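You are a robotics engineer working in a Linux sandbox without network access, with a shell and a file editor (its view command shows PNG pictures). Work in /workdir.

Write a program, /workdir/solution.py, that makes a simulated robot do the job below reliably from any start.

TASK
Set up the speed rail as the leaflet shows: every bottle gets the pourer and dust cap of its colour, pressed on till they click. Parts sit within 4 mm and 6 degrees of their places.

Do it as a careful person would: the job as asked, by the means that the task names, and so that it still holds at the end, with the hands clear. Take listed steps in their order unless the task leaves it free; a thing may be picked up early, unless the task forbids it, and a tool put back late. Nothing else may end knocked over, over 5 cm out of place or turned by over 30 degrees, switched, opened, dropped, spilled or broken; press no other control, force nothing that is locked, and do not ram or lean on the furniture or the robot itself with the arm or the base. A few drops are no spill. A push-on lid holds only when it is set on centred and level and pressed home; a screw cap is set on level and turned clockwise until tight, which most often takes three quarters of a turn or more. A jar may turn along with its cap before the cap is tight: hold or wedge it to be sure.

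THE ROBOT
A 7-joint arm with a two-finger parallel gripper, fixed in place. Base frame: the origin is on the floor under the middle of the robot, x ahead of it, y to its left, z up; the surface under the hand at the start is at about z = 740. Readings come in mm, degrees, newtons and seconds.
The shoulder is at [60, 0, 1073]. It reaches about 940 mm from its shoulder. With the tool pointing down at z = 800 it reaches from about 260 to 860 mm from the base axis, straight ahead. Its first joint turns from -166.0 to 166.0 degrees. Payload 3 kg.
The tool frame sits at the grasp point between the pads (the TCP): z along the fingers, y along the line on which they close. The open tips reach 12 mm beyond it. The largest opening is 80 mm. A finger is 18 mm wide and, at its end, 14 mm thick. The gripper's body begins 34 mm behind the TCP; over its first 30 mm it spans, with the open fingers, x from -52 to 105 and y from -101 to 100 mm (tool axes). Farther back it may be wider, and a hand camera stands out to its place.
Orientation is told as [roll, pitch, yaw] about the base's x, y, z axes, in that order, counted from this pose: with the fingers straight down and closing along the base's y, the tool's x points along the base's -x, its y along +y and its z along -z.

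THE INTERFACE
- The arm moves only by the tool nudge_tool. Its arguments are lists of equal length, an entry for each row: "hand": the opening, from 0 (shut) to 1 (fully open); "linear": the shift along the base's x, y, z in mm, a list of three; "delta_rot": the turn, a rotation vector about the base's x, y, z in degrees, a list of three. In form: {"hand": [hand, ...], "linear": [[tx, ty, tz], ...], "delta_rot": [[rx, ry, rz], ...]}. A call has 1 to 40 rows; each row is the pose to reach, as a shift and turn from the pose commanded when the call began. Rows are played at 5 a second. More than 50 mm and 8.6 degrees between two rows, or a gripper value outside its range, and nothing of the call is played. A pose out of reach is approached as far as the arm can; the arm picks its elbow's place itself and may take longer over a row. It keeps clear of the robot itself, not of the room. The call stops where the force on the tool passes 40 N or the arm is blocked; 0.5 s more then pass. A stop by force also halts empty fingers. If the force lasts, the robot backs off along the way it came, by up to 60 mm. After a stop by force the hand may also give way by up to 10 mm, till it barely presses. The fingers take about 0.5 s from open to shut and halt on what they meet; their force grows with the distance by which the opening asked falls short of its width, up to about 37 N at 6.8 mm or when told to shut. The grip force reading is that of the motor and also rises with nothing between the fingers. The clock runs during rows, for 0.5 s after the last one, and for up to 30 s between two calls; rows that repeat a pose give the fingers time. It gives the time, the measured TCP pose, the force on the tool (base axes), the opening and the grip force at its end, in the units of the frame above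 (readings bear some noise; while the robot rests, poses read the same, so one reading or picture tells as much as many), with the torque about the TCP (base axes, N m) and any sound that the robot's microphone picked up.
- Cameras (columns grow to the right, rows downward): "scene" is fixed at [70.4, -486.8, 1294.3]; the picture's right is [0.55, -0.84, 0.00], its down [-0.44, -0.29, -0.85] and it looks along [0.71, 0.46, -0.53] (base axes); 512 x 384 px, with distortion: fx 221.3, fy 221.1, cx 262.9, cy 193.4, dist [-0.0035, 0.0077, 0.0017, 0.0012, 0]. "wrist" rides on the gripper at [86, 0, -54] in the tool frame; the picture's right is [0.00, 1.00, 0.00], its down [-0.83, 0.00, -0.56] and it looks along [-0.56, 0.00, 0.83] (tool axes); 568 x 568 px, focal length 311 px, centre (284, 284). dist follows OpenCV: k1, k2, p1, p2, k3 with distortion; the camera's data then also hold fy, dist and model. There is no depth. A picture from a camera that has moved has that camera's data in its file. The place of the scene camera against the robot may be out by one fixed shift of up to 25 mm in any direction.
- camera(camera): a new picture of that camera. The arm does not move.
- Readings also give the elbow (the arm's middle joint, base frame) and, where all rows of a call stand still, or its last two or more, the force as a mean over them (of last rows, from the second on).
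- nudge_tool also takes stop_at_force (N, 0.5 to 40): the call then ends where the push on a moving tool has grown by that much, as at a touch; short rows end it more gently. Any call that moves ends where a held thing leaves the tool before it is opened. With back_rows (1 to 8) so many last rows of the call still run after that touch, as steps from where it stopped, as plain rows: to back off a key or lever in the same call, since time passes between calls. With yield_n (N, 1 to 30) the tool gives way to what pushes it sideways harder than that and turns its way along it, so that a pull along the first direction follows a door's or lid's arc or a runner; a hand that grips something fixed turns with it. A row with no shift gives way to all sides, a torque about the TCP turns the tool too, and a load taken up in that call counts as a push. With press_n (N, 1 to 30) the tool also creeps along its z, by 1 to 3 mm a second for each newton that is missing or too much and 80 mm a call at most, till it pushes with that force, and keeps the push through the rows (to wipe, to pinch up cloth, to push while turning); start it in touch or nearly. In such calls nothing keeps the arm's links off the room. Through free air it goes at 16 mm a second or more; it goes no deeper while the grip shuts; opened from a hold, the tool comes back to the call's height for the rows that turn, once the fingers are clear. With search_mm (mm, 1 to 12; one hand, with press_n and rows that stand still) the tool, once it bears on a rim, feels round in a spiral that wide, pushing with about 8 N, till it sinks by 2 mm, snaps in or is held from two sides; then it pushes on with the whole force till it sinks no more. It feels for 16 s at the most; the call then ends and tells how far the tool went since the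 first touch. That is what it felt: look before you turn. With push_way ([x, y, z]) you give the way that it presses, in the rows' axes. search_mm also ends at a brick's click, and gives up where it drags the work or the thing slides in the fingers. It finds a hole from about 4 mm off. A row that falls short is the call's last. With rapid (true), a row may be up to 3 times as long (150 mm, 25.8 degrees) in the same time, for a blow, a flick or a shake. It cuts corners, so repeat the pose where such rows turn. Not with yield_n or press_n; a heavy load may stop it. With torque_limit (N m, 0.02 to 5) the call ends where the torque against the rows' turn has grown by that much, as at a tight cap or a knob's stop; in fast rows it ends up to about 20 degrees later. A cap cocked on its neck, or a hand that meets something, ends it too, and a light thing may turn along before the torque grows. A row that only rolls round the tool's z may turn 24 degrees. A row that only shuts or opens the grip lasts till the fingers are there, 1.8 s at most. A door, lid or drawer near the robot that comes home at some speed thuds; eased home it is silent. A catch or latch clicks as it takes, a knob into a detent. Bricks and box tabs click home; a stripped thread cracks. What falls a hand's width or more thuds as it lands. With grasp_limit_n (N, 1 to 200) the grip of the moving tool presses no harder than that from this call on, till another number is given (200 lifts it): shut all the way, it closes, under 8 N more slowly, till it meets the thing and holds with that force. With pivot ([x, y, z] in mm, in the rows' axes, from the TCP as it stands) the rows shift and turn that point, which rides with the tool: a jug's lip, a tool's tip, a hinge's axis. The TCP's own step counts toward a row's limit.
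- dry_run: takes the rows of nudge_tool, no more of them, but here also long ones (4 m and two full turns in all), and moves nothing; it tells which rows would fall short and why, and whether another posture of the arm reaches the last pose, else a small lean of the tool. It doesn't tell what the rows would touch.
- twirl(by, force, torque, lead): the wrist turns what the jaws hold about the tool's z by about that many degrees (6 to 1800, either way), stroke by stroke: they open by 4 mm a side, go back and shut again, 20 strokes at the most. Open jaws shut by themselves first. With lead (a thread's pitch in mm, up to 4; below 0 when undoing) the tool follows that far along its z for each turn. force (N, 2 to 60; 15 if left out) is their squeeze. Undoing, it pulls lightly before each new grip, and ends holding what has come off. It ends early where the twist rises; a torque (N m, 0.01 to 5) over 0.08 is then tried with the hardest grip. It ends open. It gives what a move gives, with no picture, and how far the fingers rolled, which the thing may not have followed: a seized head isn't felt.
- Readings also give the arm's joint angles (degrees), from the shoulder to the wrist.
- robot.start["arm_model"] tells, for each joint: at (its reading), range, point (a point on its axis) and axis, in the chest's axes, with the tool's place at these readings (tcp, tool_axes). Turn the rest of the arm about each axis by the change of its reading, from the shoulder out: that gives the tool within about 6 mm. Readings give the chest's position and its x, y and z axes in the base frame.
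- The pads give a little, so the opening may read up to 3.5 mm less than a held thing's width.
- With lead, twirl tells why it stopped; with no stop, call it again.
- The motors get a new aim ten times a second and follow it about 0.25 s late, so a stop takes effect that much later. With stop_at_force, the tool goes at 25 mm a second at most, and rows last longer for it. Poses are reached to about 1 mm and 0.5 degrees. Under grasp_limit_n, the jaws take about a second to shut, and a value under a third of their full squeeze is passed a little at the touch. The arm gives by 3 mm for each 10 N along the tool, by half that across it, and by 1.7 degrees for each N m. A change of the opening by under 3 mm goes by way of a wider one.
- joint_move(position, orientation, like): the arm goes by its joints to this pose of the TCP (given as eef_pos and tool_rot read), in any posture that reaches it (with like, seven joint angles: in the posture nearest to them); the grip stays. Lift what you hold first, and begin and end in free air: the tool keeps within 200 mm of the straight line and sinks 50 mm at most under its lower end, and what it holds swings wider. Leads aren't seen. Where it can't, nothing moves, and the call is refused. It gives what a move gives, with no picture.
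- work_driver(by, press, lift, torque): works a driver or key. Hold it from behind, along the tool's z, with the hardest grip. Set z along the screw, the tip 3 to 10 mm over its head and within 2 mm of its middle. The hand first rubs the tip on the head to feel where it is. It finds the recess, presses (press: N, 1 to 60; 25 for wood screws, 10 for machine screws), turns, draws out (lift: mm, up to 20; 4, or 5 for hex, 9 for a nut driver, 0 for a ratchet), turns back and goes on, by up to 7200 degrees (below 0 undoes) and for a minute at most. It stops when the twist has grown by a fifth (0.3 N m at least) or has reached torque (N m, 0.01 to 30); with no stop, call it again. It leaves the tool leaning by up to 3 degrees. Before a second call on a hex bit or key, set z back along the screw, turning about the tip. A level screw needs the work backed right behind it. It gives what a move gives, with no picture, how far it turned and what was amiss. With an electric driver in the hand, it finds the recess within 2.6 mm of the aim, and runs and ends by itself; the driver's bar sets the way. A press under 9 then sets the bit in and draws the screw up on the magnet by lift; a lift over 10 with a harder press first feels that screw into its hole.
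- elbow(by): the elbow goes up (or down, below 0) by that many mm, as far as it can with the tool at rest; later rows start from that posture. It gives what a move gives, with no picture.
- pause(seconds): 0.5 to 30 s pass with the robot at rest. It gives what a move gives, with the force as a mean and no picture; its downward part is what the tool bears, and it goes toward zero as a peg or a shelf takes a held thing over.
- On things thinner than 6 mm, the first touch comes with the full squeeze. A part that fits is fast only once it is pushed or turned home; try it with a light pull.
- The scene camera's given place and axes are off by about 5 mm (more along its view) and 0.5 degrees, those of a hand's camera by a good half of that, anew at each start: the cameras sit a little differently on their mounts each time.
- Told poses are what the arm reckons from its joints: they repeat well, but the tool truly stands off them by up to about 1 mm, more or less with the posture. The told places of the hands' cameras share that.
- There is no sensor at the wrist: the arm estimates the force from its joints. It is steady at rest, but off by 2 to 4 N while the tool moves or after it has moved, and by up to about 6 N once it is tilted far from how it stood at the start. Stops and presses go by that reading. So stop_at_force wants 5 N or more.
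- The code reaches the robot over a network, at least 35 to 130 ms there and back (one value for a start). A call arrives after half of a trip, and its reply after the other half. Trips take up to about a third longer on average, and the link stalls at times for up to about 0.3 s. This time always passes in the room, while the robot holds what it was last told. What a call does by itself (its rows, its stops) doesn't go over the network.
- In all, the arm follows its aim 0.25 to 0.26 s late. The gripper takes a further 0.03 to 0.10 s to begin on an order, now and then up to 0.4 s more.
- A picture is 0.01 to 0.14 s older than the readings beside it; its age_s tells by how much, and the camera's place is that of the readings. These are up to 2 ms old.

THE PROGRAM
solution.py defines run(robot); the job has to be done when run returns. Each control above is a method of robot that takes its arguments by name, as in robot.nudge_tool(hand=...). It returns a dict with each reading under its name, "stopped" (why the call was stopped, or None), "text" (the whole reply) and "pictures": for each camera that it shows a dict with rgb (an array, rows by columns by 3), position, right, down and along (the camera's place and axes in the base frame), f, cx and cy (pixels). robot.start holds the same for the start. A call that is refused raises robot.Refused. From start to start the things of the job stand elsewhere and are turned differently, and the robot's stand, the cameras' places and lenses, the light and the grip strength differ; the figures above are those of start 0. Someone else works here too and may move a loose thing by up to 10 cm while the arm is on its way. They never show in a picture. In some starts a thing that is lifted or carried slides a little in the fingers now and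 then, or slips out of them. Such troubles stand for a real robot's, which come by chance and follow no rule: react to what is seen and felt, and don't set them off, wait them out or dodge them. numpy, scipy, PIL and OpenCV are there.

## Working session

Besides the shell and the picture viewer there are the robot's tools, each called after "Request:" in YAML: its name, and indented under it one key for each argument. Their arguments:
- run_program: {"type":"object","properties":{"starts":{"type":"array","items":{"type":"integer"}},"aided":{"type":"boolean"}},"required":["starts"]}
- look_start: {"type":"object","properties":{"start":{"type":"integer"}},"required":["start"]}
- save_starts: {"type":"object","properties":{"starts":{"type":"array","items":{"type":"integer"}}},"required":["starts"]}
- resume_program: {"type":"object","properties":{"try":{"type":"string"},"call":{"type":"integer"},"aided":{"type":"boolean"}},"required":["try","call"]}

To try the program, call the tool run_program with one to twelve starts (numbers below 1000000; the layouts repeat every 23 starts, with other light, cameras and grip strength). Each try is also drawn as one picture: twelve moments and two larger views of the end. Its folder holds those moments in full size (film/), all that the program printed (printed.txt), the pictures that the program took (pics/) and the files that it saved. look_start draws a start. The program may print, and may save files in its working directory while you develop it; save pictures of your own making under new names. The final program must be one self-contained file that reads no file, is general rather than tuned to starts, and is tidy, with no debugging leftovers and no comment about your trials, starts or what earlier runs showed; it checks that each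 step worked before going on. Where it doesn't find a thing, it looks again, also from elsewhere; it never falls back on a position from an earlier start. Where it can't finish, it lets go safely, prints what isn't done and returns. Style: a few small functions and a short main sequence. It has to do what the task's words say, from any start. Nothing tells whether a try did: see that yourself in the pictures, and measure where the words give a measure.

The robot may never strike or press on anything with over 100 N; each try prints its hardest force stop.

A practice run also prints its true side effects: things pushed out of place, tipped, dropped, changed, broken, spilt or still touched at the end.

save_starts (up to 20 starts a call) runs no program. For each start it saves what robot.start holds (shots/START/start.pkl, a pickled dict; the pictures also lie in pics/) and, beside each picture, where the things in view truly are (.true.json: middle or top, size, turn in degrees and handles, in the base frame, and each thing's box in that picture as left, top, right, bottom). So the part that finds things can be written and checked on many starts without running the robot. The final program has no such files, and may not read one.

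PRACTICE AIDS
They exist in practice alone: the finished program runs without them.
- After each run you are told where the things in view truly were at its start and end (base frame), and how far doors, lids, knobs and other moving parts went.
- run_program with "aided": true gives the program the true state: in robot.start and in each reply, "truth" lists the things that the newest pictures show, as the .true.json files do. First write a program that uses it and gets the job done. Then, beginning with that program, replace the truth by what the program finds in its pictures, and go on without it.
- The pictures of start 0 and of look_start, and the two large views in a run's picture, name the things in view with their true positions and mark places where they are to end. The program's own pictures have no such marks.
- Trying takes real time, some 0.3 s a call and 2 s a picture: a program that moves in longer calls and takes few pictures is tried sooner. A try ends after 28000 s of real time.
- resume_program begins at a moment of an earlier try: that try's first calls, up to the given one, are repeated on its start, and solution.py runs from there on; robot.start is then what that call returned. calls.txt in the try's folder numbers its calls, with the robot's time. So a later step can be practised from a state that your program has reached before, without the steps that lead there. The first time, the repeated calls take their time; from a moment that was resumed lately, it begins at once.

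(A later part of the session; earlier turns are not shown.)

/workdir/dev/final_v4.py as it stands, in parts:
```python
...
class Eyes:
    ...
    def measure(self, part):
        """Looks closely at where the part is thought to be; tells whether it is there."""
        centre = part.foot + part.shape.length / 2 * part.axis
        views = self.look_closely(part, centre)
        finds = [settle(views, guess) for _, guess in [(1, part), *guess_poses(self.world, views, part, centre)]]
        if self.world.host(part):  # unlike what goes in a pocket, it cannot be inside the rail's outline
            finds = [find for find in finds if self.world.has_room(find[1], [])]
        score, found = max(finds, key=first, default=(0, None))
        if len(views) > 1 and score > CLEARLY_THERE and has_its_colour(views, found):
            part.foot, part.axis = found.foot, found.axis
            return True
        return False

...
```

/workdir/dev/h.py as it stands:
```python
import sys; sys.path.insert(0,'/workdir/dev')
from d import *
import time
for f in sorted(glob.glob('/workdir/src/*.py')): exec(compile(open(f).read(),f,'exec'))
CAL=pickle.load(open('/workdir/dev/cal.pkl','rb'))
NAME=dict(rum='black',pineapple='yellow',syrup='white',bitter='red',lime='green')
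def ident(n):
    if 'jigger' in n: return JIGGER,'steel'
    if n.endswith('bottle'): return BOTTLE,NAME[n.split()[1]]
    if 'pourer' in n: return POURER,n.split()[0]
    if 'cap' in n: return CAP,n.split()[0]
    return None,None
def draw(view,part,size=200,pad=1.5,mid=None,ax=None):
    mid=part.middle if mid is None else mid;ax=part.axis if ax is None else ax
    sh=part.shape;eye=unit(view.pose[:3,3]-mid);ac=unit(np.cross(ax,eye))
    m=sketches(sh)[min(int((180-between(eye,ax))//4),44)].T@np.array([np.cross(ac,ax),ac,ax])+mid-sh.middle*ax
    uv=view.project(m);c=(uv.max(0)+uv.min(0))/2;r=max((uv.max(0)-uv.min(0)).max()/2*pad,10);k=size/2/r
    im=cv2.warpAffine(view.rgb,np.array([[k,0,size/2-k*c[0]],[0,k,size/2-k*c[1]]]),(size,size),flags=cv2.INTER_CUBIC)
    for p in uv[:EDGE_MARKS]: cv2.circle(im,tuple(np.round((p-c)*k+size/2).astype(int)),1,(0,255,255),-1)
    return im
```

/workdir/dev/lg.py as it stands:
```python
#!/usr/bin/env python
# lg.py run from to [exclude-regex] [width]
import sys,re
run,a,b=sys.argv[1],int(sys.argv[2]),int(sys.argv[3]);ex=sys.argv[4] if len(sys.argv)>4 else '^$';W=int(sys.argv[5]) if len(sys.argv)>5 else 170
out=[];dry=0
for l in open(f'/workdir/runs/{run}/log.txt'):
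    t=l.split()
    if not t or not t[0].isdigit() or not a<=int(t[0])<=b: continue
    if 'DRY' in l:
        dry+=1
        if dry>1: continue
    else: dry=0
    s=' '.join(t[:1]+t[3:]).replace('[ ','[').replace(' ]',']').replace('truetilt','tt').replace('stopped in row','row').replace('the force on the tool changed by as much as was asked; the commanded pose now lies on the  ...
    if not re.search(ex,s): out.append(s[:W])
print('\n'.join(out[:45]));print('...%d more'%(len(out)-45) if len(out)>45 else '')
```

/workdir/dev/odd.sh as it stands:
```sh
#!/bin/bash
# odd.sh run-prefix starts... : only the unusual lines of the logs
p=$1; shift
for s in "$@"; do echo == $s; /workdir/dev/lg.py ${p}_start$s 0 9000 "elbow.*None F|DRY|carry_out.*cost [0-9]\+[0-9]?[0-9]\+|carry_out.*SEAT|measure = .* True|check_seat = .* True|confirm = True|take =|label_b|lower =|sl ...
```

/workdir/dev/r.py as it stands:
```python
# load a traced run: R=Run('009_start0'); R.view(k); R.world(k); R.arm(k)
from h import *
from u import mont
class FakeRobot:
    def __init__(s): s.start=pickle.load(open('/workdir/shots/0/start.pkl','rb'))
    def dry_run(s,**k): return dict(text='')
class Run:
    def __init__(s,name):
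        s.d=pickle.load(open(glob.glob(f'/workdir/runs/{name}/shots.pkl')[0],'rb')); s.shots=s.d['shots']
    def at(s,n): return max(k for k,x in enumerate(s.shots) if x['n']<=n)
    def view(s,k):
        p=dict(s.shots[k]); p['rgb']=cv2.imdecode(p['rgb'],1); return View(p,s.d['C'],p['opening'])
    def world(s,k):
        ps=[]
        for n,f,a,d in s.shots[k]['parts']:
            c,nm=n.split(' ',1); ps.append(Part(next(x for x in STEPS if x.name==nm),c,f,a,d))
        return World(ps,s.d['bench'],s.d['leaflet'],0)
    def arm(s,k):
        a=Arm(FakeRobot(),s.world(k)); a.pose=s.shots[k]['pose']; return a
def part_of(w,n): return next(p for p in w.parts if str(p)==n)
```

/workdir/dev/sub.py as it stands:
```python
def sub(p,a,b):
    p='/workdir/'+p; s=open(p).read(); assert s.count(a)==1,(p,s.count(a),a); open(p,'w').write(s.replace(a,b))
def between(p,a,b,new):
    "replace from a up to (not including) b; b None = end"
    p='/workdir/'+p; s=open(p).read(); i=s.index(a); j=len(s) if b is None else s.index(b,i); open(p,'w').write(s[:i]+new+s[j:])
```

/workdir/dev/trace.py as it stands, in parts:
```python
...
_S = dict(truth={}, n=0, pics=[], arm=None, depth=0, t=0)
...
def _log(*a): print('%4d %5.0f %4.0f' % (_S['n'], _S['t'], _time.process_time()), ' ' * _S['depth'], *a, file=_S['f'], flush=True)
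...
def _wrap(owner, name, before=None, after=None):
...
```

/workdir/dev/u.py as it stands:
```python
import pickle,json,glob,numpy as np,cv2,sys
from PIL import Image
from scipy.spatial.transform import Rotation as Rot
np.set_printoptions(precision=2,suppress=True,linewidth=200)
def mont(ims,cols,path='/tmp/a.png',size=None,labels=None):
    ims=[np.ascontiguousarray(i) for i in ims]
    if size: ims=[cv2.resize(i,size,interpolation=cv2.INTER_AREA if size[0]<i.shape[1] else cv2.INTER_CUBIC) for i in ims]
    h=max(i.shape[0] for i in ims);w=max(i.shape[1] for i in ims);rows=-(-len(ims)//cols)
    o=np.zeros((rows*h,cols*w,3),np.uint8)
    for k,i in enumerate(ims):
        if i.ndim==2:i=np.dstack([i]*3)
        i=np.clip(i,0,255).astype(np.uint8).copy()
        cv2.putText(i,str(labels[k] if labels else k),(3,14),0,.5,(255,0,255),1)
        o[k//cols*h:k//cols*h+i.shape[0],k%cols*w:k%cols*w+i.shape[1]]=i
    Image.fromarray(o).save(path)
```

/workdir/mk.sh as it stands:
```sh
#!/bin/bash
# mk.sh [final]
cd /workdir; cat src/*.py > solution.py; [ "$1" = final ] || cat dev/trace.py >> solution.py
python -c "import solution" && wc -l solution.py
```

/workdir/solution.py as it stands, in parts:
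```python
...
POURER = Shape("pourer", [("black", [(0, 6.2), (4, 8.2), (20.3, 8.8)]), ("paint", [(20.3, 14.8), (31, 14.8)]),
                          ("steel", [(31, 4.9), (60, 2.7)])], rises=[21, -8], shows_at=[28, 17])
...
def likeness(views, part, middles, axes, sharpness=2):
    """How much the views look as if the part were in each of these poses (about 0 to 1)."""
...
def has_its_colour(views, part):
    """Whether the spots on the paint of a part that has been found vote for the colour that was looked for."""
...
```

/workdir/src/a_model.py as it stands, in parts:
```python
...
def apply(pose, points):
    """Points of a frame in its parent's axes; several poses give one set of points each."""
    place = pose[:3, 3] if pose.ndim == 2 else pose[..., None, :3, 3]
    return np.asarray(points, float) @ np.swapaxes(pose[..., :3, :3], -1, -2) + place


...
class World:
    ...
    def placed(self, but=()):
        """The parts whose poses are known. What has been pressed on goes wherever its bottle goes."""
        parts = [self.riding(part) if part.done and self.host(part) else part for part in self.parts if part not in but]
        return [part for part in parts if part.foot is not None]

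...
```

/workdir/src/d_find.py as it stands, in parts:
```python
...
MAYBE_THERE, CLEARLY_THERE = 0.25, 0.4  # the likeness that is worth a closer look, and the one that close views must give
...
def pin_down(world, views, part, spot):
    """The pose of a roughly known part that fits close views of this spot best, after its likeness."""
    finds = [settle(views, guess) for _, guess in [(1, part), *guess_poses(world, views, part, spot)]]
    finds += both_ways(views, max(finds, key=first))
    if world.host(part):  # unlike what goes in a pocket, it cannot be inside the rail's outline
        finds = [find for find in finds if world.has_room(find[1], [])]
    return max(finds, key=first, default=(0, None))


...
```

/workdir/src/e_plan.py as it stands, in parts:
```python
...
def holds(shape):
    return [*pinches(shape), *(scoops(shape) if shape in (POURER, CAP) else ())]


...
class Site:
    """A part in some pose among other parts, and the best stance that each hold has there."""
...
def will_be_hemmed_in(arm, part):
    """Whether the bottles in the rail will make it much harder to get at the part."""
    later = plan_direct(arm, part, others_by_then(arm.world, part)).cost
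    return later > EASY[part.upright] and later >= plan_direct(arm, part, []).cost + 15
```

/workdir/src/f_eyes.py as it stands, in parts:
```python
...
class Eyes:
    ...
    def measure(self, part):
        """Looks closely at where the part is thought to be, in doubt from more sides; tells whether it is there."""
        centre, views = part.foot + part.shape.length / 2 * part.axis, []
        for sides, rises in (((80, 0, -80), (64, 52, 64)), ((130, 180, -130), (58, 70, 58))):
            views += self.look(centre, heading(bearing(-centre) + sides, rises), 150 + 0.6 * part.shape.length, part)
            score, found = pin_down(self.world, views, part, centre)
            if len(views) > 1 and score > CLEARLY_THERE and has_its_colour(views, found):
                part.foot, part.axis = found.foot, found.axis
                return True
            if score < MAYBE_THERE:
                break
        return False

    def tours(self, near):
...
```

```bash
cd /workdir && grep -v '^M' /tmp/meas2.txt | head -20; grep '^M' /tmp/meas2.txt | awk '{printf "%.3f %s\n",$6-$7,$0}' | sort -n | head -25; echo; grep '^M' /tmp/meas2.txt | sort -k10 -n | head -8; grep -c '^M' /tmp/meas2.txt
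```

```text
-0.085 M 010_start7 334 steel_jigger 0 0.130 0.215 117.1 99.5 20.9 0 1
-0.035 M 018_start11 741 white_pourer 1 0.202 0.237 187.9 175.2 172.6 1 1
-0.007 M 013_start1 828 black_dust_cap 0 0.027 0.034 173.0 167.1 17.9 1 1
0.001 M 018_start10 581 white_pourer 1 0.250 0.249 196.8 176.3 172.6 1 1
0.005 M 013_start1 168 black_dust_cap 0 0.420 0.415 170.2 167.1 17.9 1 1
0.005 M 018_start20 967 red_dust_cap 0 0.463 0.458 39.5 38.0 -10.4 0 1
0.016 M 018_start20 947 red_dust_cap 0 0.487 0.471 39.3 36.3 -10.4 0 1
0.017 M 021_start59 308 red_dust_cap 0 0.803 0.786 1.0 4.3 8.2 1 1
0.017 M 022_start72 133 red_dust_cap 0 0.729 0.712 1.4 3.9 9.3 1 1
0.019 M 018_start9 962 white_pourer 1 0.756 0.737 0.9 8.3 24.3 0 1
0.020 M 018_start9 852 white_pourer 1 0.759 0.739 0.9 8.6 24.5 0 1
0.022 M 013_start2 114 white_bottle 0 0.573 0.551 1.3 24.0 26.0 1 1
0.024 M 018_start20 903 red_dust_cap 0 0.472 0.448 39.0 36.3 -5.6 0 1
0.028 M 017_start2 300 red_dust_cap 0 0.801 0.773 1.2 3.8 8.1 1 1
0.030 M 009_start1 168 black_dust_cap 0 0.416 0.386 170.6 167.4 17.2 1 1
0.033 M 021_start59 148 red_dust_cap 0 0.799 0.766 1.5 4.5 7.6 1 1
0.034 M 010_start7 1094 white_dust_cap 0 0.405 0.371 279.1 281.8 -3.7 0 1
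0.034 M 022_start71 316 red_dust_cap 0 0.840 0.806 2.1 4.5 7.7 1 1
0.037 M 022_start71 115 white_bottle 0 0.602 0.565 1.6 23.7 26.0 1 1
0.039 M 010_start7 1289 white_dust_cap 0 0.416 0.377 280.4 281.5 -3.3 0 1
0.042 M 017_start2 114 white_bottle 0 0.597 0.555 1.6 23.5 25.8 1 1
0.043 M 013_start3 132 red_dust_cap 0 0.756 0.713 1.2 3.4 9.9 1 1
0.051 M 022_start74 888 red_dust_cap 0 0.860 0.809 1.2 4.0 7.9 1 1
0.054 M 024_start125 169 red_pourer 1 0.729 0.675 -1.0 -1.0 25.7 0 1
0.056 M 022_start74 1010 red_dust_cap 0 0.866 0.810 1.2 4.0 7.9 1 1

M 018_start20 947 red_dust_cap 0 0.487 0.471 39.3 36.3 -10.4 0 1
M 018_start20 967 red_dust_cap 0 0.463 0.458 39.5 38.0 -10.4 0 1
M 018_start20 903 red_dust_cap 0 0.472 0.448 39.0 36.3 -5.6 0 1
M 010_start7 1094 white_dust_cap 0 0.405 0.371 279.1 281.8 -3.7 0 1
M 010_start7 1289 white_dust_cap 0 0.416 0.377 280.4 281.5 -3.3 0 1
M 013_start3 96 green_dust_cap 0 0.798 0.692 1.4 3.7 7.6 1 1
M 017_start13 146 red_dust_cap 0 0.853 0.766 1.4 4.3 7.6 1 1
M 021_start59 148 red_dust_cap 0 0.799 0.766 1.5 4.5 7.6 1 1
587
```

```bash
cd /workdir && python - <<'E'
import sys; sys.path.insert(0,'dev')
from sub import sub
sub('src/d_find.py','''    """The pose of a roughly known part that fits close views of this spot best, after its likeness."""''',
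'''    """Fits a roughly known part to close views of this spot: (likeness, part, lead over the best fit the other way round)."""''')
sub('src/d_find.py','''    return max(finds, key=first, default=(0, None))
''','''    score, found = max(finds, key=first, default=(0, None))
    return score, found, score - max((other for other, rival in finds if rival.axis @ found.axis < 0), default=0)
''')
sub('src/f_eyes.py','''            score, found = pin_down(self.world, views, part, centre)
            if len(views) > 1 and score > CLEARLY_THERE and has_its_colour(views, found):
                part.foot, part.axis = found.foot, found.axis
                return True
            if score < MAYBE_THERE:
                break
        return False
''','''            score, found, lead = pin_down(self.world, views, part, centre)
            there = len(views) > 1 and score > CLEARLY_THERE and has_its_colour(views, found)
            if score < MAYBE_THERE or (there and lead > 0.05):
                break
        if there:
            part.foot, part.axis = found.foot, found.axis
        return there
''')
E
./mk.sh; sed -n '/def measure/,/return there/p' solution.py; sed -n 995,1006p runs/034_start920011/calls.txt; sed -n 694,704p runs/033_start920019/calls.txt; cat dev/drill2.py | head -40
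```

```text
1687 solution.py
    def measure(self, part):
        """Looks closely at where the part is thought to be, in doubt from more sides; tells whether it is there."""
        centre, views = part.foot + part.shape.length / 2 * part.axis, []
        for sides, rises in (((80, 0, -80), (64, 52, 64)), ((130, 180, -130), (58, 70, 58))):
            views += self.look(centre, heading(bearing(-centre) + sides, rises), 150 + 0.6 * part.shape.length, part)
            score, found, lead = pin_down(self.world, views, part, centre)
            there = len(views) > 1 and score > CLEARLY_THERE and has_its_colour(views, found)
            if score < MAYBE_THERE or (there and lead > 0.05):
                break
        if there:
            part.foot, part.axis = found.foot, found.axis
        return there
995 1472.8 s nudge_tool
996 1472.9 s camera
997 1473.0 s dry_run
998 1475.4 s nudge_tool
999 1475.5 s camera
1000 1475.8 s dry_run
1001 1477.4 s nudge_tool
1002 1482.2 s nudge_tool
1003 1483.4 s elbow
1004 1483.5 s camera
1005 1483.8 s dry_run
1006 1485.6 s nudge_tool
694 999.0 s nudge_tool
695 1000.5 s nudge_tool
696 1002.7 s nudge_tool
697 1004.9 s nudge_tool
698 1005.1 s dry_run
699 1011.3 s nudge_tool
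700 1012.6 s nudge_tool
701 1013.8 s elbow
702 1013.8 s camera
703 1013.9 s dry_run
704 1016.2 s nudge_tool


# ======== practice drill: lets go of parts short of the click, and hides some clicks
_press_on = press_on
def press_on(arm, pose):
    todo = _S.setdefault('drill', {'white pourer': 9, 'green pourer': 4, 'white dust cap': 7, 'black dust cap': 5, 'green dust cap': 12, 'yellow pourer': 0, 'red dust cap': 0})
    short = todo.pop(str(arm.held), None)
    if short is None: return _press_on(arm, pose)
    _log('DRILL', arm.held, short)
    if not short: _press_on(arm, pose); return False
    arm.heard = ''; lower(arm, shifted(pose, short * UP), 0, 14)
    return 'snap' in arm.heard
```

```bash
cd /workdir && cat > dev/drill3.py <<'E'


# ======== practice drill: the first lying pourer is taken the wrong way round once
_seat = seat
def seat(arm, eyes, part):
    if part.shape is POURER and part.foot is not None and not part.upright and not _S.get('flipped'):
        _S['flipped'] = 1; f = part.end_for_end; part.foot, part.axis = f.foot, f.axis; _log('DRILL', part)
    return _seat(arm, eyes, part)
_wrap(_G, 'pin_down', after=lambda r, w, v, p, s: f"DOUBT {p} {len(v)} {r[0]:.2f} lead {r[2]:.2f}" if len(v) > 3 or r[2] <= 0.05 or r[0] < 0.4 else '')
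E
./mk.sh; cat dev/drill3.py >> solution.py; python -c "import solution"
```

```text
1687 solution.py
```

Request:
run_program:
  starts: [920019,920011,920002]
  aided: true

```text
start 920019: the program ran to its end; ended at 1706 s after 1129 calls; force stops 0; side effects: none; picture: runs/035_start920019/film.png
truly, at the start (base frame, mm): small rum bottle middle [841.0, 123.0, 766.0], turned -136.0 degrees; small pineapple bottle middle [267.0, 450.0, 812.0], turned -64.0 degrees; small syrup bottle middle [570.0, 286.0, 822.0], turned 78.0 degrees; small bitter bottle middle [173.0, 548.0, 812.0], turned -159.0 degrees; small lime bottle middle [265.0, 688.0, 822.0], turned 120.0 degrees; short jigger middle [837.0, 423.0, 760.0], turned -45.0 degrees; black pourer middle [352.0, 379.0, 755.0], turned -40.0 degrees; black dust cap middle [703.0, 253.0, 768.0], turned 7.0 degrees; yellow pourer middle [199.0, 648.0, 780.0], turned 148.0 degrees; yellow dust cap middle [733.0, 217.0, 768.0], turned 50.0 degrees; white pourer middle [540.0, 571.0, 780.0], turned -111.0 degrees; white dust cap middle [406.0, 308.0, 758.0], turned -9.0 degrees; red pourer middle [450.0, 693.0, 780.0], turned 51.0 degrees; red dust cap middle [477.0, 245.0, 758.0], turned 149.0 degrees; green pourer middle [448.0, 428.0, 780.0], turned -121.0 degrees; green dust cap middle [651.0, 470.0, 768.0], turned -114.0 degrees
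truly, at the end (base frame, mm): small rum bottle middle [395.0, 615.0, 830.0], turned -43.0 degrees; small pineapple bottle middle [446.0, 563.0, 830.0], turned -45.0 degrees; small syrup bottle middle [497.0, 513.0, 830.0], turned -45.0 degrees; small bitter bottle middle [548.0, 462.0, 830.0], turned -45.0 degrees; small lime bottle middle [599.0, 410.0, 830.0], turned -43.0 degrees; short jigger middle [647.0, 362.0, 799.0], turned 53.0 degrees; black pourer middle [395.0, 615.0, 912.0], turned 113.0 degrees; black dust cap middle [395.0, 615.0, 932.0], turned 77.0 degrees; yellow pourer middle [446.0, 563.0, 912.0], turned 158.0 degrees; yellow dust cap middle [446.0, 563.0, 932.0], turned 89.0 degrees; white pourer middle [497.0, 513.0, 912.0], turned -172.0 degrees; white dust cap middle [497.0, 513.0, 932.0], turned 4.0 degrees; red pourer middle [548.0, 462.0, 912.0], turned -18.0 degrees; red dust cap middle [548.0, 462.0, 932.0], turned 153.0 degrees; green pourer middle [599.0, 410.0, 912.0], turned -151.0 degrees; green dust cap middle [599.0, 410.0, 932.0], turned -147.0 degrees
The speed rail is set up.

start 920011: the program ran to its end; ended at 1620 s after 1106 calls; force stops 0; side effects: none; picture: runs/035_start920011/film.png
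truly, at the start (base frame, mm): small rum bottle middle [643.0, -399.0, 822.0], turned 140.0 degrees; small pineapple bottle middle [723.0, 137.0, 822.0], turned 82.0 degrees; small syrup bottle middle [459.0, -413.0, 812.0], turned 110.0 degrees; small bitter bottle middle [571.0, 238.0, 822.0], turned 129.0 degrees; small lime bottle middle [747.0, 219.0, 822.0], turned 154.0 degrees; short jigger middle [733.0, -544.0, 781.0], turned -73.0 degrees; black pourer middle [751.0, -209.0, 780.0], turned -73.0 degrees; black dust cap middle [442.0, -66.0, 758.0], turned -132.0 degrees; yellow pourer middle [739.0, -9.0, 780.0], turned 49.0 degrees; yellow dust cap middle [828.0, -428.0, 758.0], turned -88.0 degrees; white pourer middle [585.0, 12.0, 767.0], turned -121.0 degrees; white dust cap middle [733.0, -144.0, 768.0], turned -23.0 degrees; red pourer middle [546.0, -250.0, 780.0], turned 4.0 degrees; red dust cap middle [796.0, -423.0, 758.0], turned -174.0 degrees; green pourer middle [434.0, -273.0, 757.0], turned -84.0 degrees; green dust cap middle [651.0, -469.0, 768.0], turned -161.0 degrees
truly, at the end (base frame, mm): small rum bottle middle [664.0, 54.0, 830.0], turned -90.0 degrees; small pineapple bottle middle [664.0, -17.0, 830.0], turned -88.0 degrees; small syrup bottle middle [665.0, -89.0, 830.0], turned -91.0 degrees; small bitter bottle middle [663.0, -161.0, 830.0], turned -88.0 degrees; small lime bottle middle [664.0, -233.0, 830.0], turned -89.0 degrees; short jigger middle [664.0, -300.0, 799.0], turned -22.0 degrees; black pourer middle [664.0, 54.0, 912.0], turned -32.0 degrees; black dust cap middle [664.0, 54.0, 932.0], turned -118.0 degrees; yellow pourer middle [664.0, -17.0, 912.0], turned 22.0 degrees; yellow dust cap middle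 [664.0, -17.0, 932.0], turned 47.0 degrees; white pourer middle [665.0, -89.0, 912.0], turned -106.0 degrees; white dust cap middle [665.0, -89.0, 932.0], turned -19.0 degrees; red pourer middle [663.0, -161.0, 912.0], turned -21.0 degrees; red dust cap middle [663.0, -161.0, 932.0], turned -164.0 degrees; green pourer middle [664.0, -233.0, 912.0], turned 175.0 degrees; green dust cap middle [664.0, -233.0, 932.0], turned -155.0 degrees
The speed rail is set up.

start 920002: the program ran to its end; ended at 1688 s after 1142 calls; force stops 0; side effects: none; picture: runs/035_start920002/film.png
truly, at the start (base frame, mm): small rum bottle middle [780.0, -384.0, 766.0], turned 3.0 degrees; small pineapple bottle middle [597.0, 411.0, 822.0], turned -48.0 degrees; small syrup bottle middle [885.0, -197.0, 765.0], turned -88.0 degrees; small bitter bottle middle [451.0, 304.0, 812.0], turned -33.0 degrees; small lime bottle middle [639.0, 505.0, 812.0], turned 177.0 degrees; short jigger middle [762.0, -43.0, 791.0], turned -135.0 degrees; black pourer middle [766.0, 65.0, 780.0], turned -44.0 degrees; black dust cap middle [578.0, 106.0, 768.0], turned 56.0 degrees; yellow pourer middle [704.0, 441.0, 780.0], turned -109.0 degrees; yellow dust cap middle [688.0, -314.0, 758.0], turned 156.0 degrees; white pourer middle [461.0, 232.0, 770.0], turned 176.0 degrees; white dust cap middle [471.0, 93.0, 758.0], turned 60.0 degrees; red pourer middle [805.0, 357.0, 770.0], turned 140.0 degrees; red dust cap middle [474.0, -177.0, 749.0], turned 89.0 degrees; green pourer middle [683.0, 336.0, 780.0], turned -94.0 degrees; green dust cap middle [632.0, -219.0, 768.0], turned -43.0 degrees
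truly, at the end (base frame, mm): small rum bottle middle [664.0, 255.0, 830.0], turned -88.0 degrees; small pineapple bottle middle [663.0, 183.0, 830.0], turned -89.0 degrees; small syrup bottle middle [664.0, 111.0, 830.0], turned -91.0 degrees; small bitter bottle middle [664.0, 39.0, 830.0], turned -92.0 degrees; small lime bottle middle [664.0, -33.0, 830.0], turned -90.0 degrees; short jigger middle [664.0, -100.0, 799.0], turned 151.0 degrees; black pourer middle [664.0, 255.0, 912.0], turned -47.0 degrees; black dust cap middle [664.0, 255.0, 932.0], turned 72.0 degrees; yellow pourer middle [663.0, 183.0, 912.0], turned -91.0 degrees; yellow dust cap middle [663.0, 183.0, 932.0], turned -146.0 degrees; white pourer middle [664.0, 111.0, 912.0], turned -162.0 degrees; white dust cap middle [664.0, 111.0, 932.0], turned 90.0 degrees; red pourer middle [664.0, 39.0, 912.0], turned 21.0 degrees; red dust cap middle [664.0, 39.0, 932.0], turned -53.0 degrees; green pourer middle [664.0, -33.0, 912.0], turned 127.0 degrees; green dust cap middle [664.0, -33.0, 932.0], turned -25.0 degrees
Trying again: the green pourer slipped from the fingers.
The speed rail is set up.
```

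```bash
cd /workdir && ./mk.sh final; dev/odd.sh 035 920019 920011 920002 | cut -c1-200 | head -120
```

```text
1606 solution.py
== 920019
234 carry_out black pourer -> [-311.2 -267.3 746.5] tilt 69.0 h26 sl120 off5.5 cost 10+55+29 lean 26 op 38
338 carry_out black bottle -> [-320. -440. 740.] tilt 0.0 h60 sl70 off0.0 cost 40+35+36 lean 24 op 68
668 DRILL black pourer
698 check_seat = black pourer False 0.71 [5.2 174.8 888.1] tilt 0.6 ERR [-0.6 -0.5 10.1] tt 180 yaw 97.0
775 slid_in_hand = prior 0.0 ERR [-1.1 0. 2.] tt 1 yaw 158.0 SLID [-0.4 0.1 1.8] swing 0.1 | fit 0.1 ERR [-1.2 0.5 0.2] tt 1 yaw 158.0
993 plan_seating = NO PLAN steel jigger
1043 carry_out steel jigger -> [-271.1 140. 758.8] tilt 89.0 h10 sl-110 off3.0 cost 54+20+12 lean 22 op 56
1129 END []

== 920011
695 DRILL white pourer
874 plan_seating = NO PLAN yellow dust cap
1106 END []

== 920002
114 pin_down = DOUBT white bottle 3 0.58 lead 0.02
136 pin_down = DOUBT white bottle 6 0.62 lead 0.05
338 pin_down = DOUBT red dust cap 3 0.80 lead 0.03
347 pin_down = DOUBT red dust cap 6 0.79 lead 0.05
347 carry_out black bottle -> [-320. 60. 740.] tilt 0.0 h60 sl70 off5.5 cost 56+49+38 lean 30 op 68
425 carry_out white bottle -> [-347.5 460.6 766.] tilt 90.0 h22 sl-100 off3.0 cost 91+71+17 lean 25 op 60
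463 carry_out white bottle -> [-320. 60. 740.] tilt 0.0 h60 sl70 off0.0 cost 40+12+36 lean 21 op 68
854 EXC carry Trouble('the green pourer slipped from the fingers')
856 search ['green pourer']
908 pin_down = DOUBT red dust cap 3 0.81 lead 0.02
918 pin_down = DOUBT red dust cap 6 0.81 lead 0.05
1003 confirm = False 0.02 [1.1 4.6 0.]
1013 pin_down = DOUBT yellow dust cap 3 0.03 lead 0.01
1013 measure = yellow dust cap False 0.03 [28.2 -393.9 740.] tilt 0.0 ERR [63.9 51.4 -0.5] tt 0 yaw 157.0
1013 search ['yellow dust cap']
1142 END []
```

```bash
cd /workdir && dev/lg.py 035_start920019 225 1129 "elbow|DRY|confirm = True|take =|label_b|lower =|slid_in_hand = prior [^S]*$|snap F|joint_move|check_seat = .* True" 150 | cut -c1-150; echo; dev/lg.py 035_start920011 225 1129 "elbow|DRY|confirm = True|take =|label_b|lower =|slid_in_hand = prior [^S]*$|snap F|joint_move|check_seat = .* True" 150 | cut -c1-150
```

```text
225 measure = red bottle True 0.66 [-199.9 284.6 740.] tilt 0.0 ERR [-0.3 -0.9 0.5] tt 0 yaw -159.0
234 measure = yellow pourer True 0.75 [-110.3 337.6 749.6] tilt 1.0 ERR [-0.3 -0.5 -0.4] tt 0 yaw 148.0
234 carry_out black pourer -> [-311.2 -267.3 746.5] tilt 69.0 h26 sl120 off5.5 cost 10+55+29 lean 26 op 38
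261 measure = black pourer True 0.75 [-311.4 -268.7 746.2] tilt 69.5 ERR [-0.2 -0.2 -0.4] tt 69 yaw -158.0
261 carry_out white pourer -> [-320. 360. 740.] tilt 0.0 h28 sl-0 off0.0 cost 0+1+1 lean 0 op 46
288 measure = white pourer True 0.71 [-319.8 360.2 740.1] tilt 0.1 ERR [-0.5 -0.5 0.1] tt 0 yaw -89.0
288 carry_out red pourer -> [-305. 40. 740.] tilt 0.0 h28 sl-0 off0.0 cost 0+7+5 lean 0 op 46
313 measure = red pourer True 0.80 [-304.5 39.3 740.] tilt 0.0 ERR [-0.4 -0.2 0.] tt 0 yaw 38.0
313 carry_out green dust cap -> [-320. 220. 740.] tilt 0.0 h24 sl-0 off0.0 cost 0+1+3 lean 0 op 34
338 measure = green dust cap True 0.97 [-320.2 219.5 739.8] tilt 0.2 ERR [-0.1 -1. -0.7] tt 0 yaw -91.0
338 carry_out black bottle -> [-320. -440. 740.] tilt 0.0 h60 sl70 off0.0 cost 40+35+36 lean 24 op 68
365 measure = black bottle True 0.77 [-318.5 -440.5 739.7] tilt 0.2 ERR [0.3 -0. 0.2] tt 0 yaw -175.0
365 carry_out black bottle -> SEAT h130 sl-0 off0.0 cost 0+1+0 lean 0 op 43
412 carry_out yellow bottle -> SEAT h130 sl-0 off0.0 cost 0+1+2 lean 0 op 43
458 carry_out white bottle -> SEAT h130 sl-0 off0.0 cost 0+0+2 lean 0 op 43
526 carry_out red bottle -> SEAT h130 sl-0 off0.0 cost 0+0+2 lean 0 op 43
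598 carry_out green bottle -> SEAT h130 sl-0 off0.0 cost 0+0+1 lean 0 op 43
668 DRILL black pourer
668 carry_out black pourer -> SEAT h28 sl-60 off5.5 cost 8+30+40 lean 50 op 46
698 check_seat = black pourer False 0.71 [5.2 174.8 888.1] tilt 0.6 ERR [-0.6 -0.5 10.1] tt 180 yaw 97.0
707 measure = black pourer True 0.76 [4.7 174.1 937.2] tilt 178.6 ERR [-1. -0.5 -0.8] tt 180 yaw 97.0
707 carry_out black pourer -> [-311.2 -267.3 746.5] tilt 69.0 h26 sl120 off3.0 cost 6+41+33 lean 61 op 46
734 measure = black pourer True 0.79 [-312.7 -268.1 746.2] tilt 68.8 ERR [0.1 0.3 0.] tt 69 yaw -155.0
734 carry_out black pourer -> SEAT h28 sl-40 off0.0 cost 0+17+17 lean 29 op 46
761 carry_out yellow pourer -> SEAT h28 sl-0 off0.0 cost 0+1+2 lean 1 op 46
775 slid_in_hand = prior 0.0 ERR [-1.1 0. 2.] tt 1 yaw 158.0 SLID [-0.4 0.1 1.8] swing 0.1 | fit 0.1 ERR [-1.2 0.5 0.2] tt 1 yaw 158.0
791 carry_out white pourer -> SEAT h28 sl-0 off0.0 cost 0+1+3 lean 0 op 46
816 carry_out red pourer -> SEAT h28 sl-0 off0.0 cost 0+5+3 lean 0 op 46
841 carry_out green pourer -> SEAT h28 sl-0 off0.0 cost 0+4+2 lean 0 op 46
866 carry_out black dust cap -> SEAT h24 sl-0 off0.0 cost 0+2+1 lean 0 op 34
891 carry_out yellow dust cap -> SEAT h24 sl-0 off0.0 cost 0+1+1 lean 0 op 34
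916 carry_out white dust cap -> SEAT h24 sl-0 off0.0 cost 0+2+1 lean 0 op 34
941 carry_out red dust cap -> SEAT h24 sl-0 off0.0 cost 0+1+1 lean 0 op 34
967 carry_out green dust cap -> SEAT h24 sl-0 off0.0 cost 0+3+1 lean 0 op 34
993 plan_seating = NO PLAN steel jigger
1017 measure = steel jigger True 0.67 [140.2 -272.8 758.2] tilt 87.6 ERR [0.1 0.4 -0.1] tt 88 yaw -45.0
1017 carry_out green bottle -> [-275. -180. 740.] tilt 0.0 h130 sl50 off0.0 cost 0+31+19 lean 50 op 43
1043 measure = green bottle True 0.64 [-274. -179.7 738.7] tilt 0.2 ERR [-0.1 -0.2 -0.8] tt 0 yaw 23.0
1043 carry_out steel jigger -> [-271.1 140. 758.8] tilt 89.0 h10 sl-110 off3.0 cost 54+20+12 lean 22 op 56
1070 measure = steel jigger True 0.59 [-271.3 140.8 757.8] tilt 87.5 ERR [-0.1 0.2 -0.5] tt 88 yaw 30.0
1070 carry_out green bottle -> SEAT h130 sl50 off0.0 cost 0+19+31 lean 50 op 43
1097 carry_out steel jigger -> SEAT h68 sl-50 off0.0 cost 0+26+23 lean 38 op 56
1129 END []


226 measure = white pourer True 0.62 [-101.5 126.5 756.4] tilt 70.2 ERR [1. -0.3 -0.4] tt 69 yaw -121.0
235 measure = yellow bottle True 0.60 [63.8 256.6 750.] tilt 0.0 ERR [0.3 -0. 0.5] tt 0 yaw 82.0
244 measure = green bottle True 0.59 [87.6 338.6 750.] tilt 0.0 ERR [-0. 0. 0.5] tt 0 yaw 154.0
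253 measure = red bottle True 0.68 [-88.5 357.4 750.] tilt 0.0 ERR [-0.1 -0.4 0.5] tt 0 yaw 129.0
253 carry_out black pourer -> [-260. 380. 740.] tilt 0.0 h28 sl-0 off0.0 cost 0+1+2 lean 1 op 46
278 measure = black pourer True 0.70 [-260.2 379.5 740.1] tilt 0.6 ERR [0.4 -0.5 0.1] tt 0 yaw -5.0
278 carry_out yellow pourer -> [-260. 240. 740.] tilt 0.0 h28 sl-0 off0.0 cost 0+1+6 lean 0 op 46
303 measure = yellow pourer True 0.71 [-259.4 239.7 740.] tilt 0.0 ERR [0.2 -0.4 0.] tt 0 yaw 86.0
303 carry_out white pourer -> [-330.5 -28.4 746.5] tilt 69.0 h28 sl-70 off0.0 cost 0+5+11 lean 0 op 46
328 measure = white pourer True 0.66 [-330.6 -28.5 746.6] tilt 68.8 ERR [0.6 -0.6 0.4] tt 69 yaw -155.0
328 carry_out white dust cap -> [-320. -240. 740.] tilt 0.0 h24 sl-0 off0.0 cost 0+1+2 lean 0 op 34
353 measure = white dust cap True 0.84 [-320.8 -239.1 740.2] tilt 0.6 ERR [0.5 0.5 -0.3] tt 0 yaw -58.0
353 carry_out black bottle -> SEAT h130 sl-0 off0.0 cost 0+0+0 lean 0 op 43
421 carry_out yellow bottle -> SEAT h130 sl-0 off0.0 cost 0+1+2 lean 0 op 43
491 carry_out white bottle -> SEAT h130 sl-0 off0.0 cost 0+0+2 lean 0 op 43
559 carry_out red bottle -> SEAT h130 sl-0 off0.0 cost 0+0+1 lean 0 op 43
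626 carry_out green bottle -> SEAT h130 sl-0 off0.0 cost 0+0+1 lean 0 op 43
695 DRILL white pourer
695 carry_out white pourer -> [-292.8 -373.2 746.5] tilt 69.0 h28 sl110 off0.0 cost 0+13+22 lean 1 op 46
721 measure = white pourer True 0.67 [-353.8 -388.8 746.7] tilt 69.2 ERR [0.8 0.3 0.3] tt 69 yaw -116.0
721 carry_out white pourer -> SEAT h28 sl-40 off0.0 cost 0+14+18 lean 29 op 46
747 carry_out green pourer -> SEAT h28 sl50 off0.0 cost 0+14+22 lean 19 op 46
774 carry_out black pourer -> SEAT h28 sl-0 off0.0 cost 0+3+1 lean 1 op 46
799 carry_out yellow pourer -> SEAT h28 sl-0 off0.0 cost 0+6+3 lean 0 op 46
824 carry_out red pourer -> SEAT h28 sl-0 off0.0 cost 0+3+2 lean 0 op 46
849 carry_out black dust cap -> SEAT h24 sl-0 off0.0 cost 0+4+0 lean 0 op 34
874 plan_seating = NO PLAN yellow dust cap
874 carry_out white dust cap -> SEAT h24 sl-0 off0.0 cost 0+2+0 lean 1 op 34
899 carry_out red dust cap -> SEAT h24 sl-20 off0.0 cost 0+29+7 lean 21 op 34
925 carry_out green dust cap -> SEAT h24 sl-0 off0.0 cost 0+1+1 lean 0 op 34
972 measure = steel jigger True 0.61 [73.2 -423.9 740.] tilt 0.0 ERR [0.8 0.6 0.5] tt 0 yaw -73.0
996 measure = yellow dust cap True 0.81 [167.8 -307.9 740.6] tilt 1.1 ERR [0.1 0.4 0.1] tt 0 yaw -88.0
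996 carry_out steel jigger -> [-320. -220. 740.] tilt 0.0 h68 sl-30 off0.0 cost 0+11+13 lean 30 op 56
1022 measure = steel jigger True 0.68 [-320.4 -221.3 740.] tilt 0.0 ERR [0.9 -0.5 0.5] tt 0 yaw -15.0
1022 carry_out yellow dust cap -> [-245. -120. 740.] tilt 0.0 h24 sl50 off0.0 cost 0+62+23 lean 51 op 34
1049 measure = yellow dust cap True 0.85 [-244. -119.8 740.] tilt 0.0 ERR [0.1 0.1 -0.5] tt 0 yaw 49.0
1049 carry_out yellow dust cap -> SEAT h24 sl-0 off0.0 cost 0+3+1 lean 0 op 34
1075 carry_out steel jigger -> SEAT h68 sl-0 off0.0 cost 0+2+9 lean 0 op 56
1106 END []
```

```bash
cd /workdir && cat src/b_arm.py | sed -n 1,175p; cat > /tmp/a9.py <<'E'
import sys; sys.path[:0]=['/workdir/dev']
from r import *
for name,pn,ns in [('035_start920019','steel jigger',(345,1020)),('035_start920011','yellow dust cap',(360,1000))]:
    R=Run(name)
    for n in ns:
        a=R.arm(R.at(n)); w=a.world; p=part_of(w,pn)
        print(name,n,apply(inv(w.bench),p.foot),np.round(p.axis@w.bench[:3,:3],3).tolist(),'leaflet',(inv(w.bench)@w.leaflet)[:3,3],'hemmed',will_be_hemmed_in(a,p))
        def cheapest(others):
            s=Site(a,p,others); L=sorted((h.cost+s.stance(h).cost,i) for i,h in enumerate(holds(p.shape))); return [(round(c),i) for c,i in L if c<np.inf][:6]
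        print(' alone',cheapest([]),' all',cheapest(w.placed([p])))
        for o in w.placed([p]):
            gap=norm((p.skin-o.middle)[:,:2],axis=1).min()
            if gap<400: print('   only',o,round(gap),cheapest([o])[:2])
E
python /tmp/a9.py
```

```text
# ---------------------------------------------------------------- the arm

CAMERA_MOUNT = frame(turn((0, -34.2, 0)) @ turn((0, 0, 90)), (86.2, 0, -53.8))


def box_balls(low, high, radius):
    """Balls (x, y, z, radius) that line a box from within."""
    low, high = np.add(low, radius), np.subtract(high, radius)
    centres = grid(*[np.linspace(a, b, 2 + int((b - a) / (2.4 * radius))) for a, b in zip(low, high)])
    centres = centres[(np.isclose(centres, low) | np.isclose(centres, high)).any(1)]
    return np.c_[centres, np.full(len(centres), radius)]


def hand_boxes(opening):
    """The hand in the tool frame: the pads, the rest of the fingers, the body and the camera."""
    finger = np.array([((-9, 0, -6), (9, 15, 12)), ((-10, 9, -20), (10, 23, -6)), ((-11, 9, -36), (11, 27, -18))])
    left = finger + (0, opening / 2, 0)
    fingers = np.stack([left, np.sort(left * (1, -1, 1), 1)], 1).reshape(-1, 2, 3)
    return np.vstack([fingers, [((-20, -102, -50), (20, 102, -34)), ((-24, -105, -125), (24, 105, -46)),
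                                ((-53, -17, -84), (-22, 17, -43)), ((70, -24, -88), (114, 24, -42))]])


@cache
def hand_balls(opening):
    balls = [box_balls(*box, radius) for box, radius in zip(hand_boxes(opening), (3, 3, 5, 5, 5, 5, 6, 14, 5, 10))]
    return np.vstack(balls + [[(50, 0, -82, 16), (0, 0, -130, 48), (0, -75, -138, 28), (0, 75, -138, 28)]])


class Chain:
    """The arm's kinematics, to tell beforehand what it reaches and where its wrist will be."""

    def __init__(self, start):
        model, chest = start["arm_model"], np.array(start["chest position"])
        self.at, self.limits = np.array(model["at"]), np.array(model["range"], float).T
        self.limits[:, 6] += (8, -8)  # the arm picks its own elbow, which shifts the last joint
        self.points, self.axes = np.array(model["point"]) + chest, unit(np.array(model["axis"]))
        self.tool = frame(read_pose(start)[:3, :3], model["tcp"] + chest)

    def forward(self, angles):
        """The tool's poses, and a point on each joint's axis and that axis."""
        pose, points, axes = frame(np.eye(3), np.zeros((len(angles), 3))), [], []
        for point, axis, change in zip(self.points, self.axes, (angles - self.at).T):
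            points.append(pose[:, :3, :3] @ point + pose[:, :3, 3])
            axes.append(pose[:, :3, :3] @ axis)
            rotation = turn(change[:, None] * axis)
            pose = pose @ frame(rotation, point - rotation @ point)
        return pose @ self.tool, np.stack(points, 1), np.stack(axes, 1)

    def solve(self, poses):
        """Elbow-up joint angles for these poses, and the degrees left to the nearest limit (-1: out of reach)."""
        side = bearing(poses[:, :3, 3] - self.points[0])
        easy = np.tile([0.0, 15, 0, 105, 0, 60, 0], (len(poses), 1))
        centre = self.limits[:, 6].mean()
        easy[:, 0], easy[:, 6] = side, centre + wrap(side - lean_and_yaw(poses)[1] - centre)
        angles, freedom = easy.copy(), np.array([1, 1, 0.3, 1, 1, 1, 1])
        for step in range(24):
            now, points, axes = self.forward(angles)
            error = np.c_[(poses - now)[:, :3, 3] / 5, turn_vector(poses[:, :3, :3] @ now[:, :3, :3].transpose(0, 2, 1))]
            lever = np.cross(axes, now[:, None, :3, 3] - points) * np.radians(1) / 5
            effect = np.concatenate([lever, axes], 2) * freedom[:, None]
            pull = -angles * (0, 0, 1, 0, 0.05, 0, 0) * (step < 18)
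            rest = error - np.einsum("njk,nj->nk", effect, pull)
            push = np.linalg.solve(effect.transpose(0, 2, 1) @ effect + 0.003 * np.eye(6), rest[..., None])
            change = ((effect @ push)[..., 0] + pull) * freedom
            angles += change / np.maximum(np.abs(change).max(1, keepdims=True) / 25, 1)
            angles[:, 3] = np.maximum(angles[:, 3], 32)
        angles[:, 6] = centre + wrap(angles[:, 6] - centre)
        room = np.minimum(np.minimum(angles - self.limits[0], self.limits[1] - angles).min(1), angles[:, 3] - 32)
        bend = angles[:, 5] * np.cos(np.radians(angles[:, 4]))  # a wrist that is bent back is apt to flip over
        return angles, np.where(norm(error, axis=1) < 0.3, np.minimum(room, 20 + bend), -1)

    def balls(self, angles):
        """Centres and radii of balls around the wrist and the forearm, which bulges to one side."""
        tool, points, axes = self.forward(angles)
        elbow, wrist, side = points[:, 3], points[:, 4], axes[:, 5]
        centres = [tool[:, :3, 3] - back * tool[:, :3, 2] for back in (180, 240)]
        centres += [wrist + share * (elbow - wrist) + out * side for share, out in ((0, 0), (0.25, 0), (0.5, 0), (0, 80), (0.28, 70))]
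        return np.stack(centres, 1), np.array([55, 55, 85, 80, 70, 50, 35])


def read_pose(reply):
    return frame(Rotation.from_euler("xyz", reply["tool_rot"], degrees=True).as_matrix() @ TOOL_DOWN, reply["eef_pos"])


def tool_rotation(lean, yaw):
    return turn(np.multiply.outer(yaw, UP)) @ turn(lean) @ TOOL_DOWN


def lean_and_yaw(pose):
    """The inverse of tool_rotation."""
    lean = swing(-UP, pose[..., :3, 2])
    level = turn(-lean) @ pose[..., :3, :3] @ TOOL_DOWN
    return (lean[..., None, :] @ level)[..., 0, :], bearing(level[..., 0])


def line(a, b, step):
    """Poses after a up to b on a straight line."""
    shift, rotation = (b - a)[:3, 3], turn_vector(b[:3, :3] @ a[:3, :3].T)
    share = np.linspace(0, 1, 2 + int(max(norm(shift), 5.5 * norm(rotation)) / step))[1:, None]
    return frame(turn(share * rotation) @ a[:3, :3], a[:3, 3] + share * shift)


class Arm:
    """Moves the tool clear of all that the world holds, and keeps the commanded pose."""

    def __init__(self, robot, world):
        self.robot, self.world, self.reply = robot, world, robot.start
        self.chain, self.pose, self.opening = Chain(robot.start), read_pose(robot.start), 80.0
        self.held = None  # the part in the fingers, with its place in the tool frame
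        self.heard, self.failed = "", []  # the sounds so far, and the poses at which something went wrong

    def play(self, poses, settle=0, **options):
        """Runs through the poses; returns why the robot stopped early, if it did."""
        poses = np.array(list(poses) + [poses[-1]] * settle)
        for rows in np.array_split(poses, (len(poses) + 39) // 40):
            self.reply = self.robot.nudge_tool(**self.rows(rows), **options)
            self.heard += f" {self.reply.get('heard', '')}"
            short = self.reply["stopped"] or ("out of reach" if "out of reach" in self.reply["text"] else None)
            self.pose = read_pose(self.reply) if short else rows[-1]
            if self.held and (self.reply["grip_width"] < 2 or "left the tool" in (short or "")):
                lost, self.held = self.held, None
                raise Trouble(f"the {lost} slipped from the fingers")
            if short:
                return short
        return None

    def rows(self, poses):
        turns = turn_vector(poses[:, :3, :3] @ self.pose[:3, :3].T)
        for before, now in zip(turns, turns[1:]):  # go on past half a turn without a jump
            now -= 360 * unit(now) * (norm(now - before) > 180)
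        return dict(hand=[self.opening / 80] * len(poses), linear=(poses - self.pose)[:, :3, 3].tolist(), delta_rot=turns.tolist())

    def grip(self, opening, **options):
        self.opening = float(opening)
        self.play([self.pose], settle=2, **options)
        return self.reply["grip_width"]

    def clearance(self, poses, opening=80):
        """The room left round the hand, its load and the wrist at each pose, and the room left in the joints."""
        balls, parts = hand_balls(round(opening)), self.world.placed()
        if self.held:
            balls = np.vstack([balls, np.pad(self.held.skin, ((0, 0), (0, 1)))])
        hand = (self.world.distance(apply(poses, balls[:, :3]), parts) - balls[:, 3]).min(1)
        wrist, joints = self.wrist_clearance(poses, parts)
        return np.minimum(hand, wrist), joints

    def wrist_clearance(self, poses, parts):
        """The room left round the wrist and in the joints."""
        angles, room = self.chain.solve(poses)
        centres, radii = self.chain.balls(angles)
        return (self.world.distance(centres, parts) - radii).min(1), room

    def routes(self, goal, step):
        """Ways to the goal, the direct one first: on arcs round the shoulder, turning the way that the last joint allows."""
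        def through(*knots):
            rows = []
            for a, b in zip(knots, knots[1:]):
                side, out, up, twist, *lean = b - a
                length = max(norm([np.radians(side) * max(a[1], b[1]), out, up]), 5.5 * (abs(side + twist) + norm(lean)))
                rows.append(np.linspace(a, b, 2 + int(length / step))[1:])
            side, out, up, twist, *lean = np.vstack(rows).T
            return frame(tool_rotation(np.transpose(lean), side + twist), base + heading(side) * out[:, None] + UP * up[:, None])

        ends, base = np.array([self.pose, goal]), self.chain.points[0] * (1, 1, 0)
        angles = np.vstack([self.reply["joint angles"], self.chain.solve(ends[1:])[0]])
        places, (leans, yaws) = ends[:, :3, 3] - base, lean_and_yaw(ends)
        twists = -angles[:, 6] - angles[:, 4] * np.cos(np.radians(angles[:, 5]))
        twists += wrap(yaws - bearing(places) - twists)
        knots = np.c_[bearing(places), norm(places[:, :2], axis=1), places[:, 2], twists, leans]
        lifted = knots + (0, 0, 60, 0, 0, 0, 0)
        yield through(*knots)
        for near, far, twist, lean in ((380, 999, 360, 90), (380, 640, 360, 90), (380, 420, 360, 90), (480, 520, 110, 0)):
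            for height in np.arange(min(*places[:, 2], 1000) + 10, 1150, 35):
035_start920019 345 [ 140.21 -272.62  758.2 ] [0.999, -0.013, 0.042] leaflet [149.99  -3.58 740.  ] hemmed True
 alone [(73, 270), (74, 271), (75, 272), (111, 281), (118, 275), (124, 280)]  all []
   only black bottle 263 [(73, 270), (74, 271)]
   only white bottle 256 []
   only green pourer 348 [(73, 270), (74, 271)]
   only black dust cap 174 [(73, 270), (74, 271)]
   only yellow dust cap 186 [(73, 270), (74, 271)]
   only red dust cap 357 [(73, 270), (74, 271)]
035_start920019 1020 [ 140.21 -272.62  758.2 ] [0.999, -0.013, 0.042] leaflet [149.99  -3.58 740.  ] hemmed True
 alone [(73, 270), (74, 271), (75, 272), (111, 281), (118, 275), (124, 280)]  all []
   only yellow bottle 383 [(73, 270), (74, 271)]
   only white bottle 316 [(73, 270), (74, 271)]
   only red bottle 253 [(73, 270), (74, 271)]
   only green bottle 196 [(92, 272)]
   only yellow pourer 383 [(73, 270), (74, 271)]
   only white pourer 316 [(73, 270), (74, 271)]
   only red pourer 253 [(73, 270), (74, 271)]
   only green pourer 196 []
   only yellow dust cap 383 [(73, 270), (74, 271)]
   only white dust cap 316 [(73, 270), (74, 271)]
   only red dust cap 253 [(73, 270), (74, 271)]
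   only green dust cap 196 [(128, 281), (134, 280)]
035_start920011 360 [ 168.56 -308.24  739.84] [-0.045, 0.008, 0.999] leaflet [144.09   5.56 740.  ] hemmed True
 alone []  all []
   only black bottle 178 []
   only white bottle 360 []
   only red pourer 324 []
   only red dust cap 23 []
   only green dust cap 172 []
   only steel jigger 140 []
035_start920011 1000 [ 167.82 -307.87  740.56] [-0.009, -0.018, 1.0] leaflet [144.09   5.56 740.  ] hemmed True
 alone [(51, 22), (54, 23), (57, 24)]  all []
   only white bottle 368 [(51, 22), (54, 23)]
   only red bottle 304 [(51, 22), (54, 23)]
   only green bottle 246 [(61, 23), (61, 22)]
   only white pourer 368 [(51, 22), (54, 23)]
   only red pourer 304 [(51, 22), (54, 23)]
   only green pourer 246 [(61, 23), (61, 22)]
   only white dust cap 368 [(51, 22), (54, 23)]
   only red dust cap 304 [(51, 22), (54, 23)]
   only green dust cap 246 [(58, 22), (60, 23)]
   only steel jigger 140 [(56, 22), (56, 23)]
```

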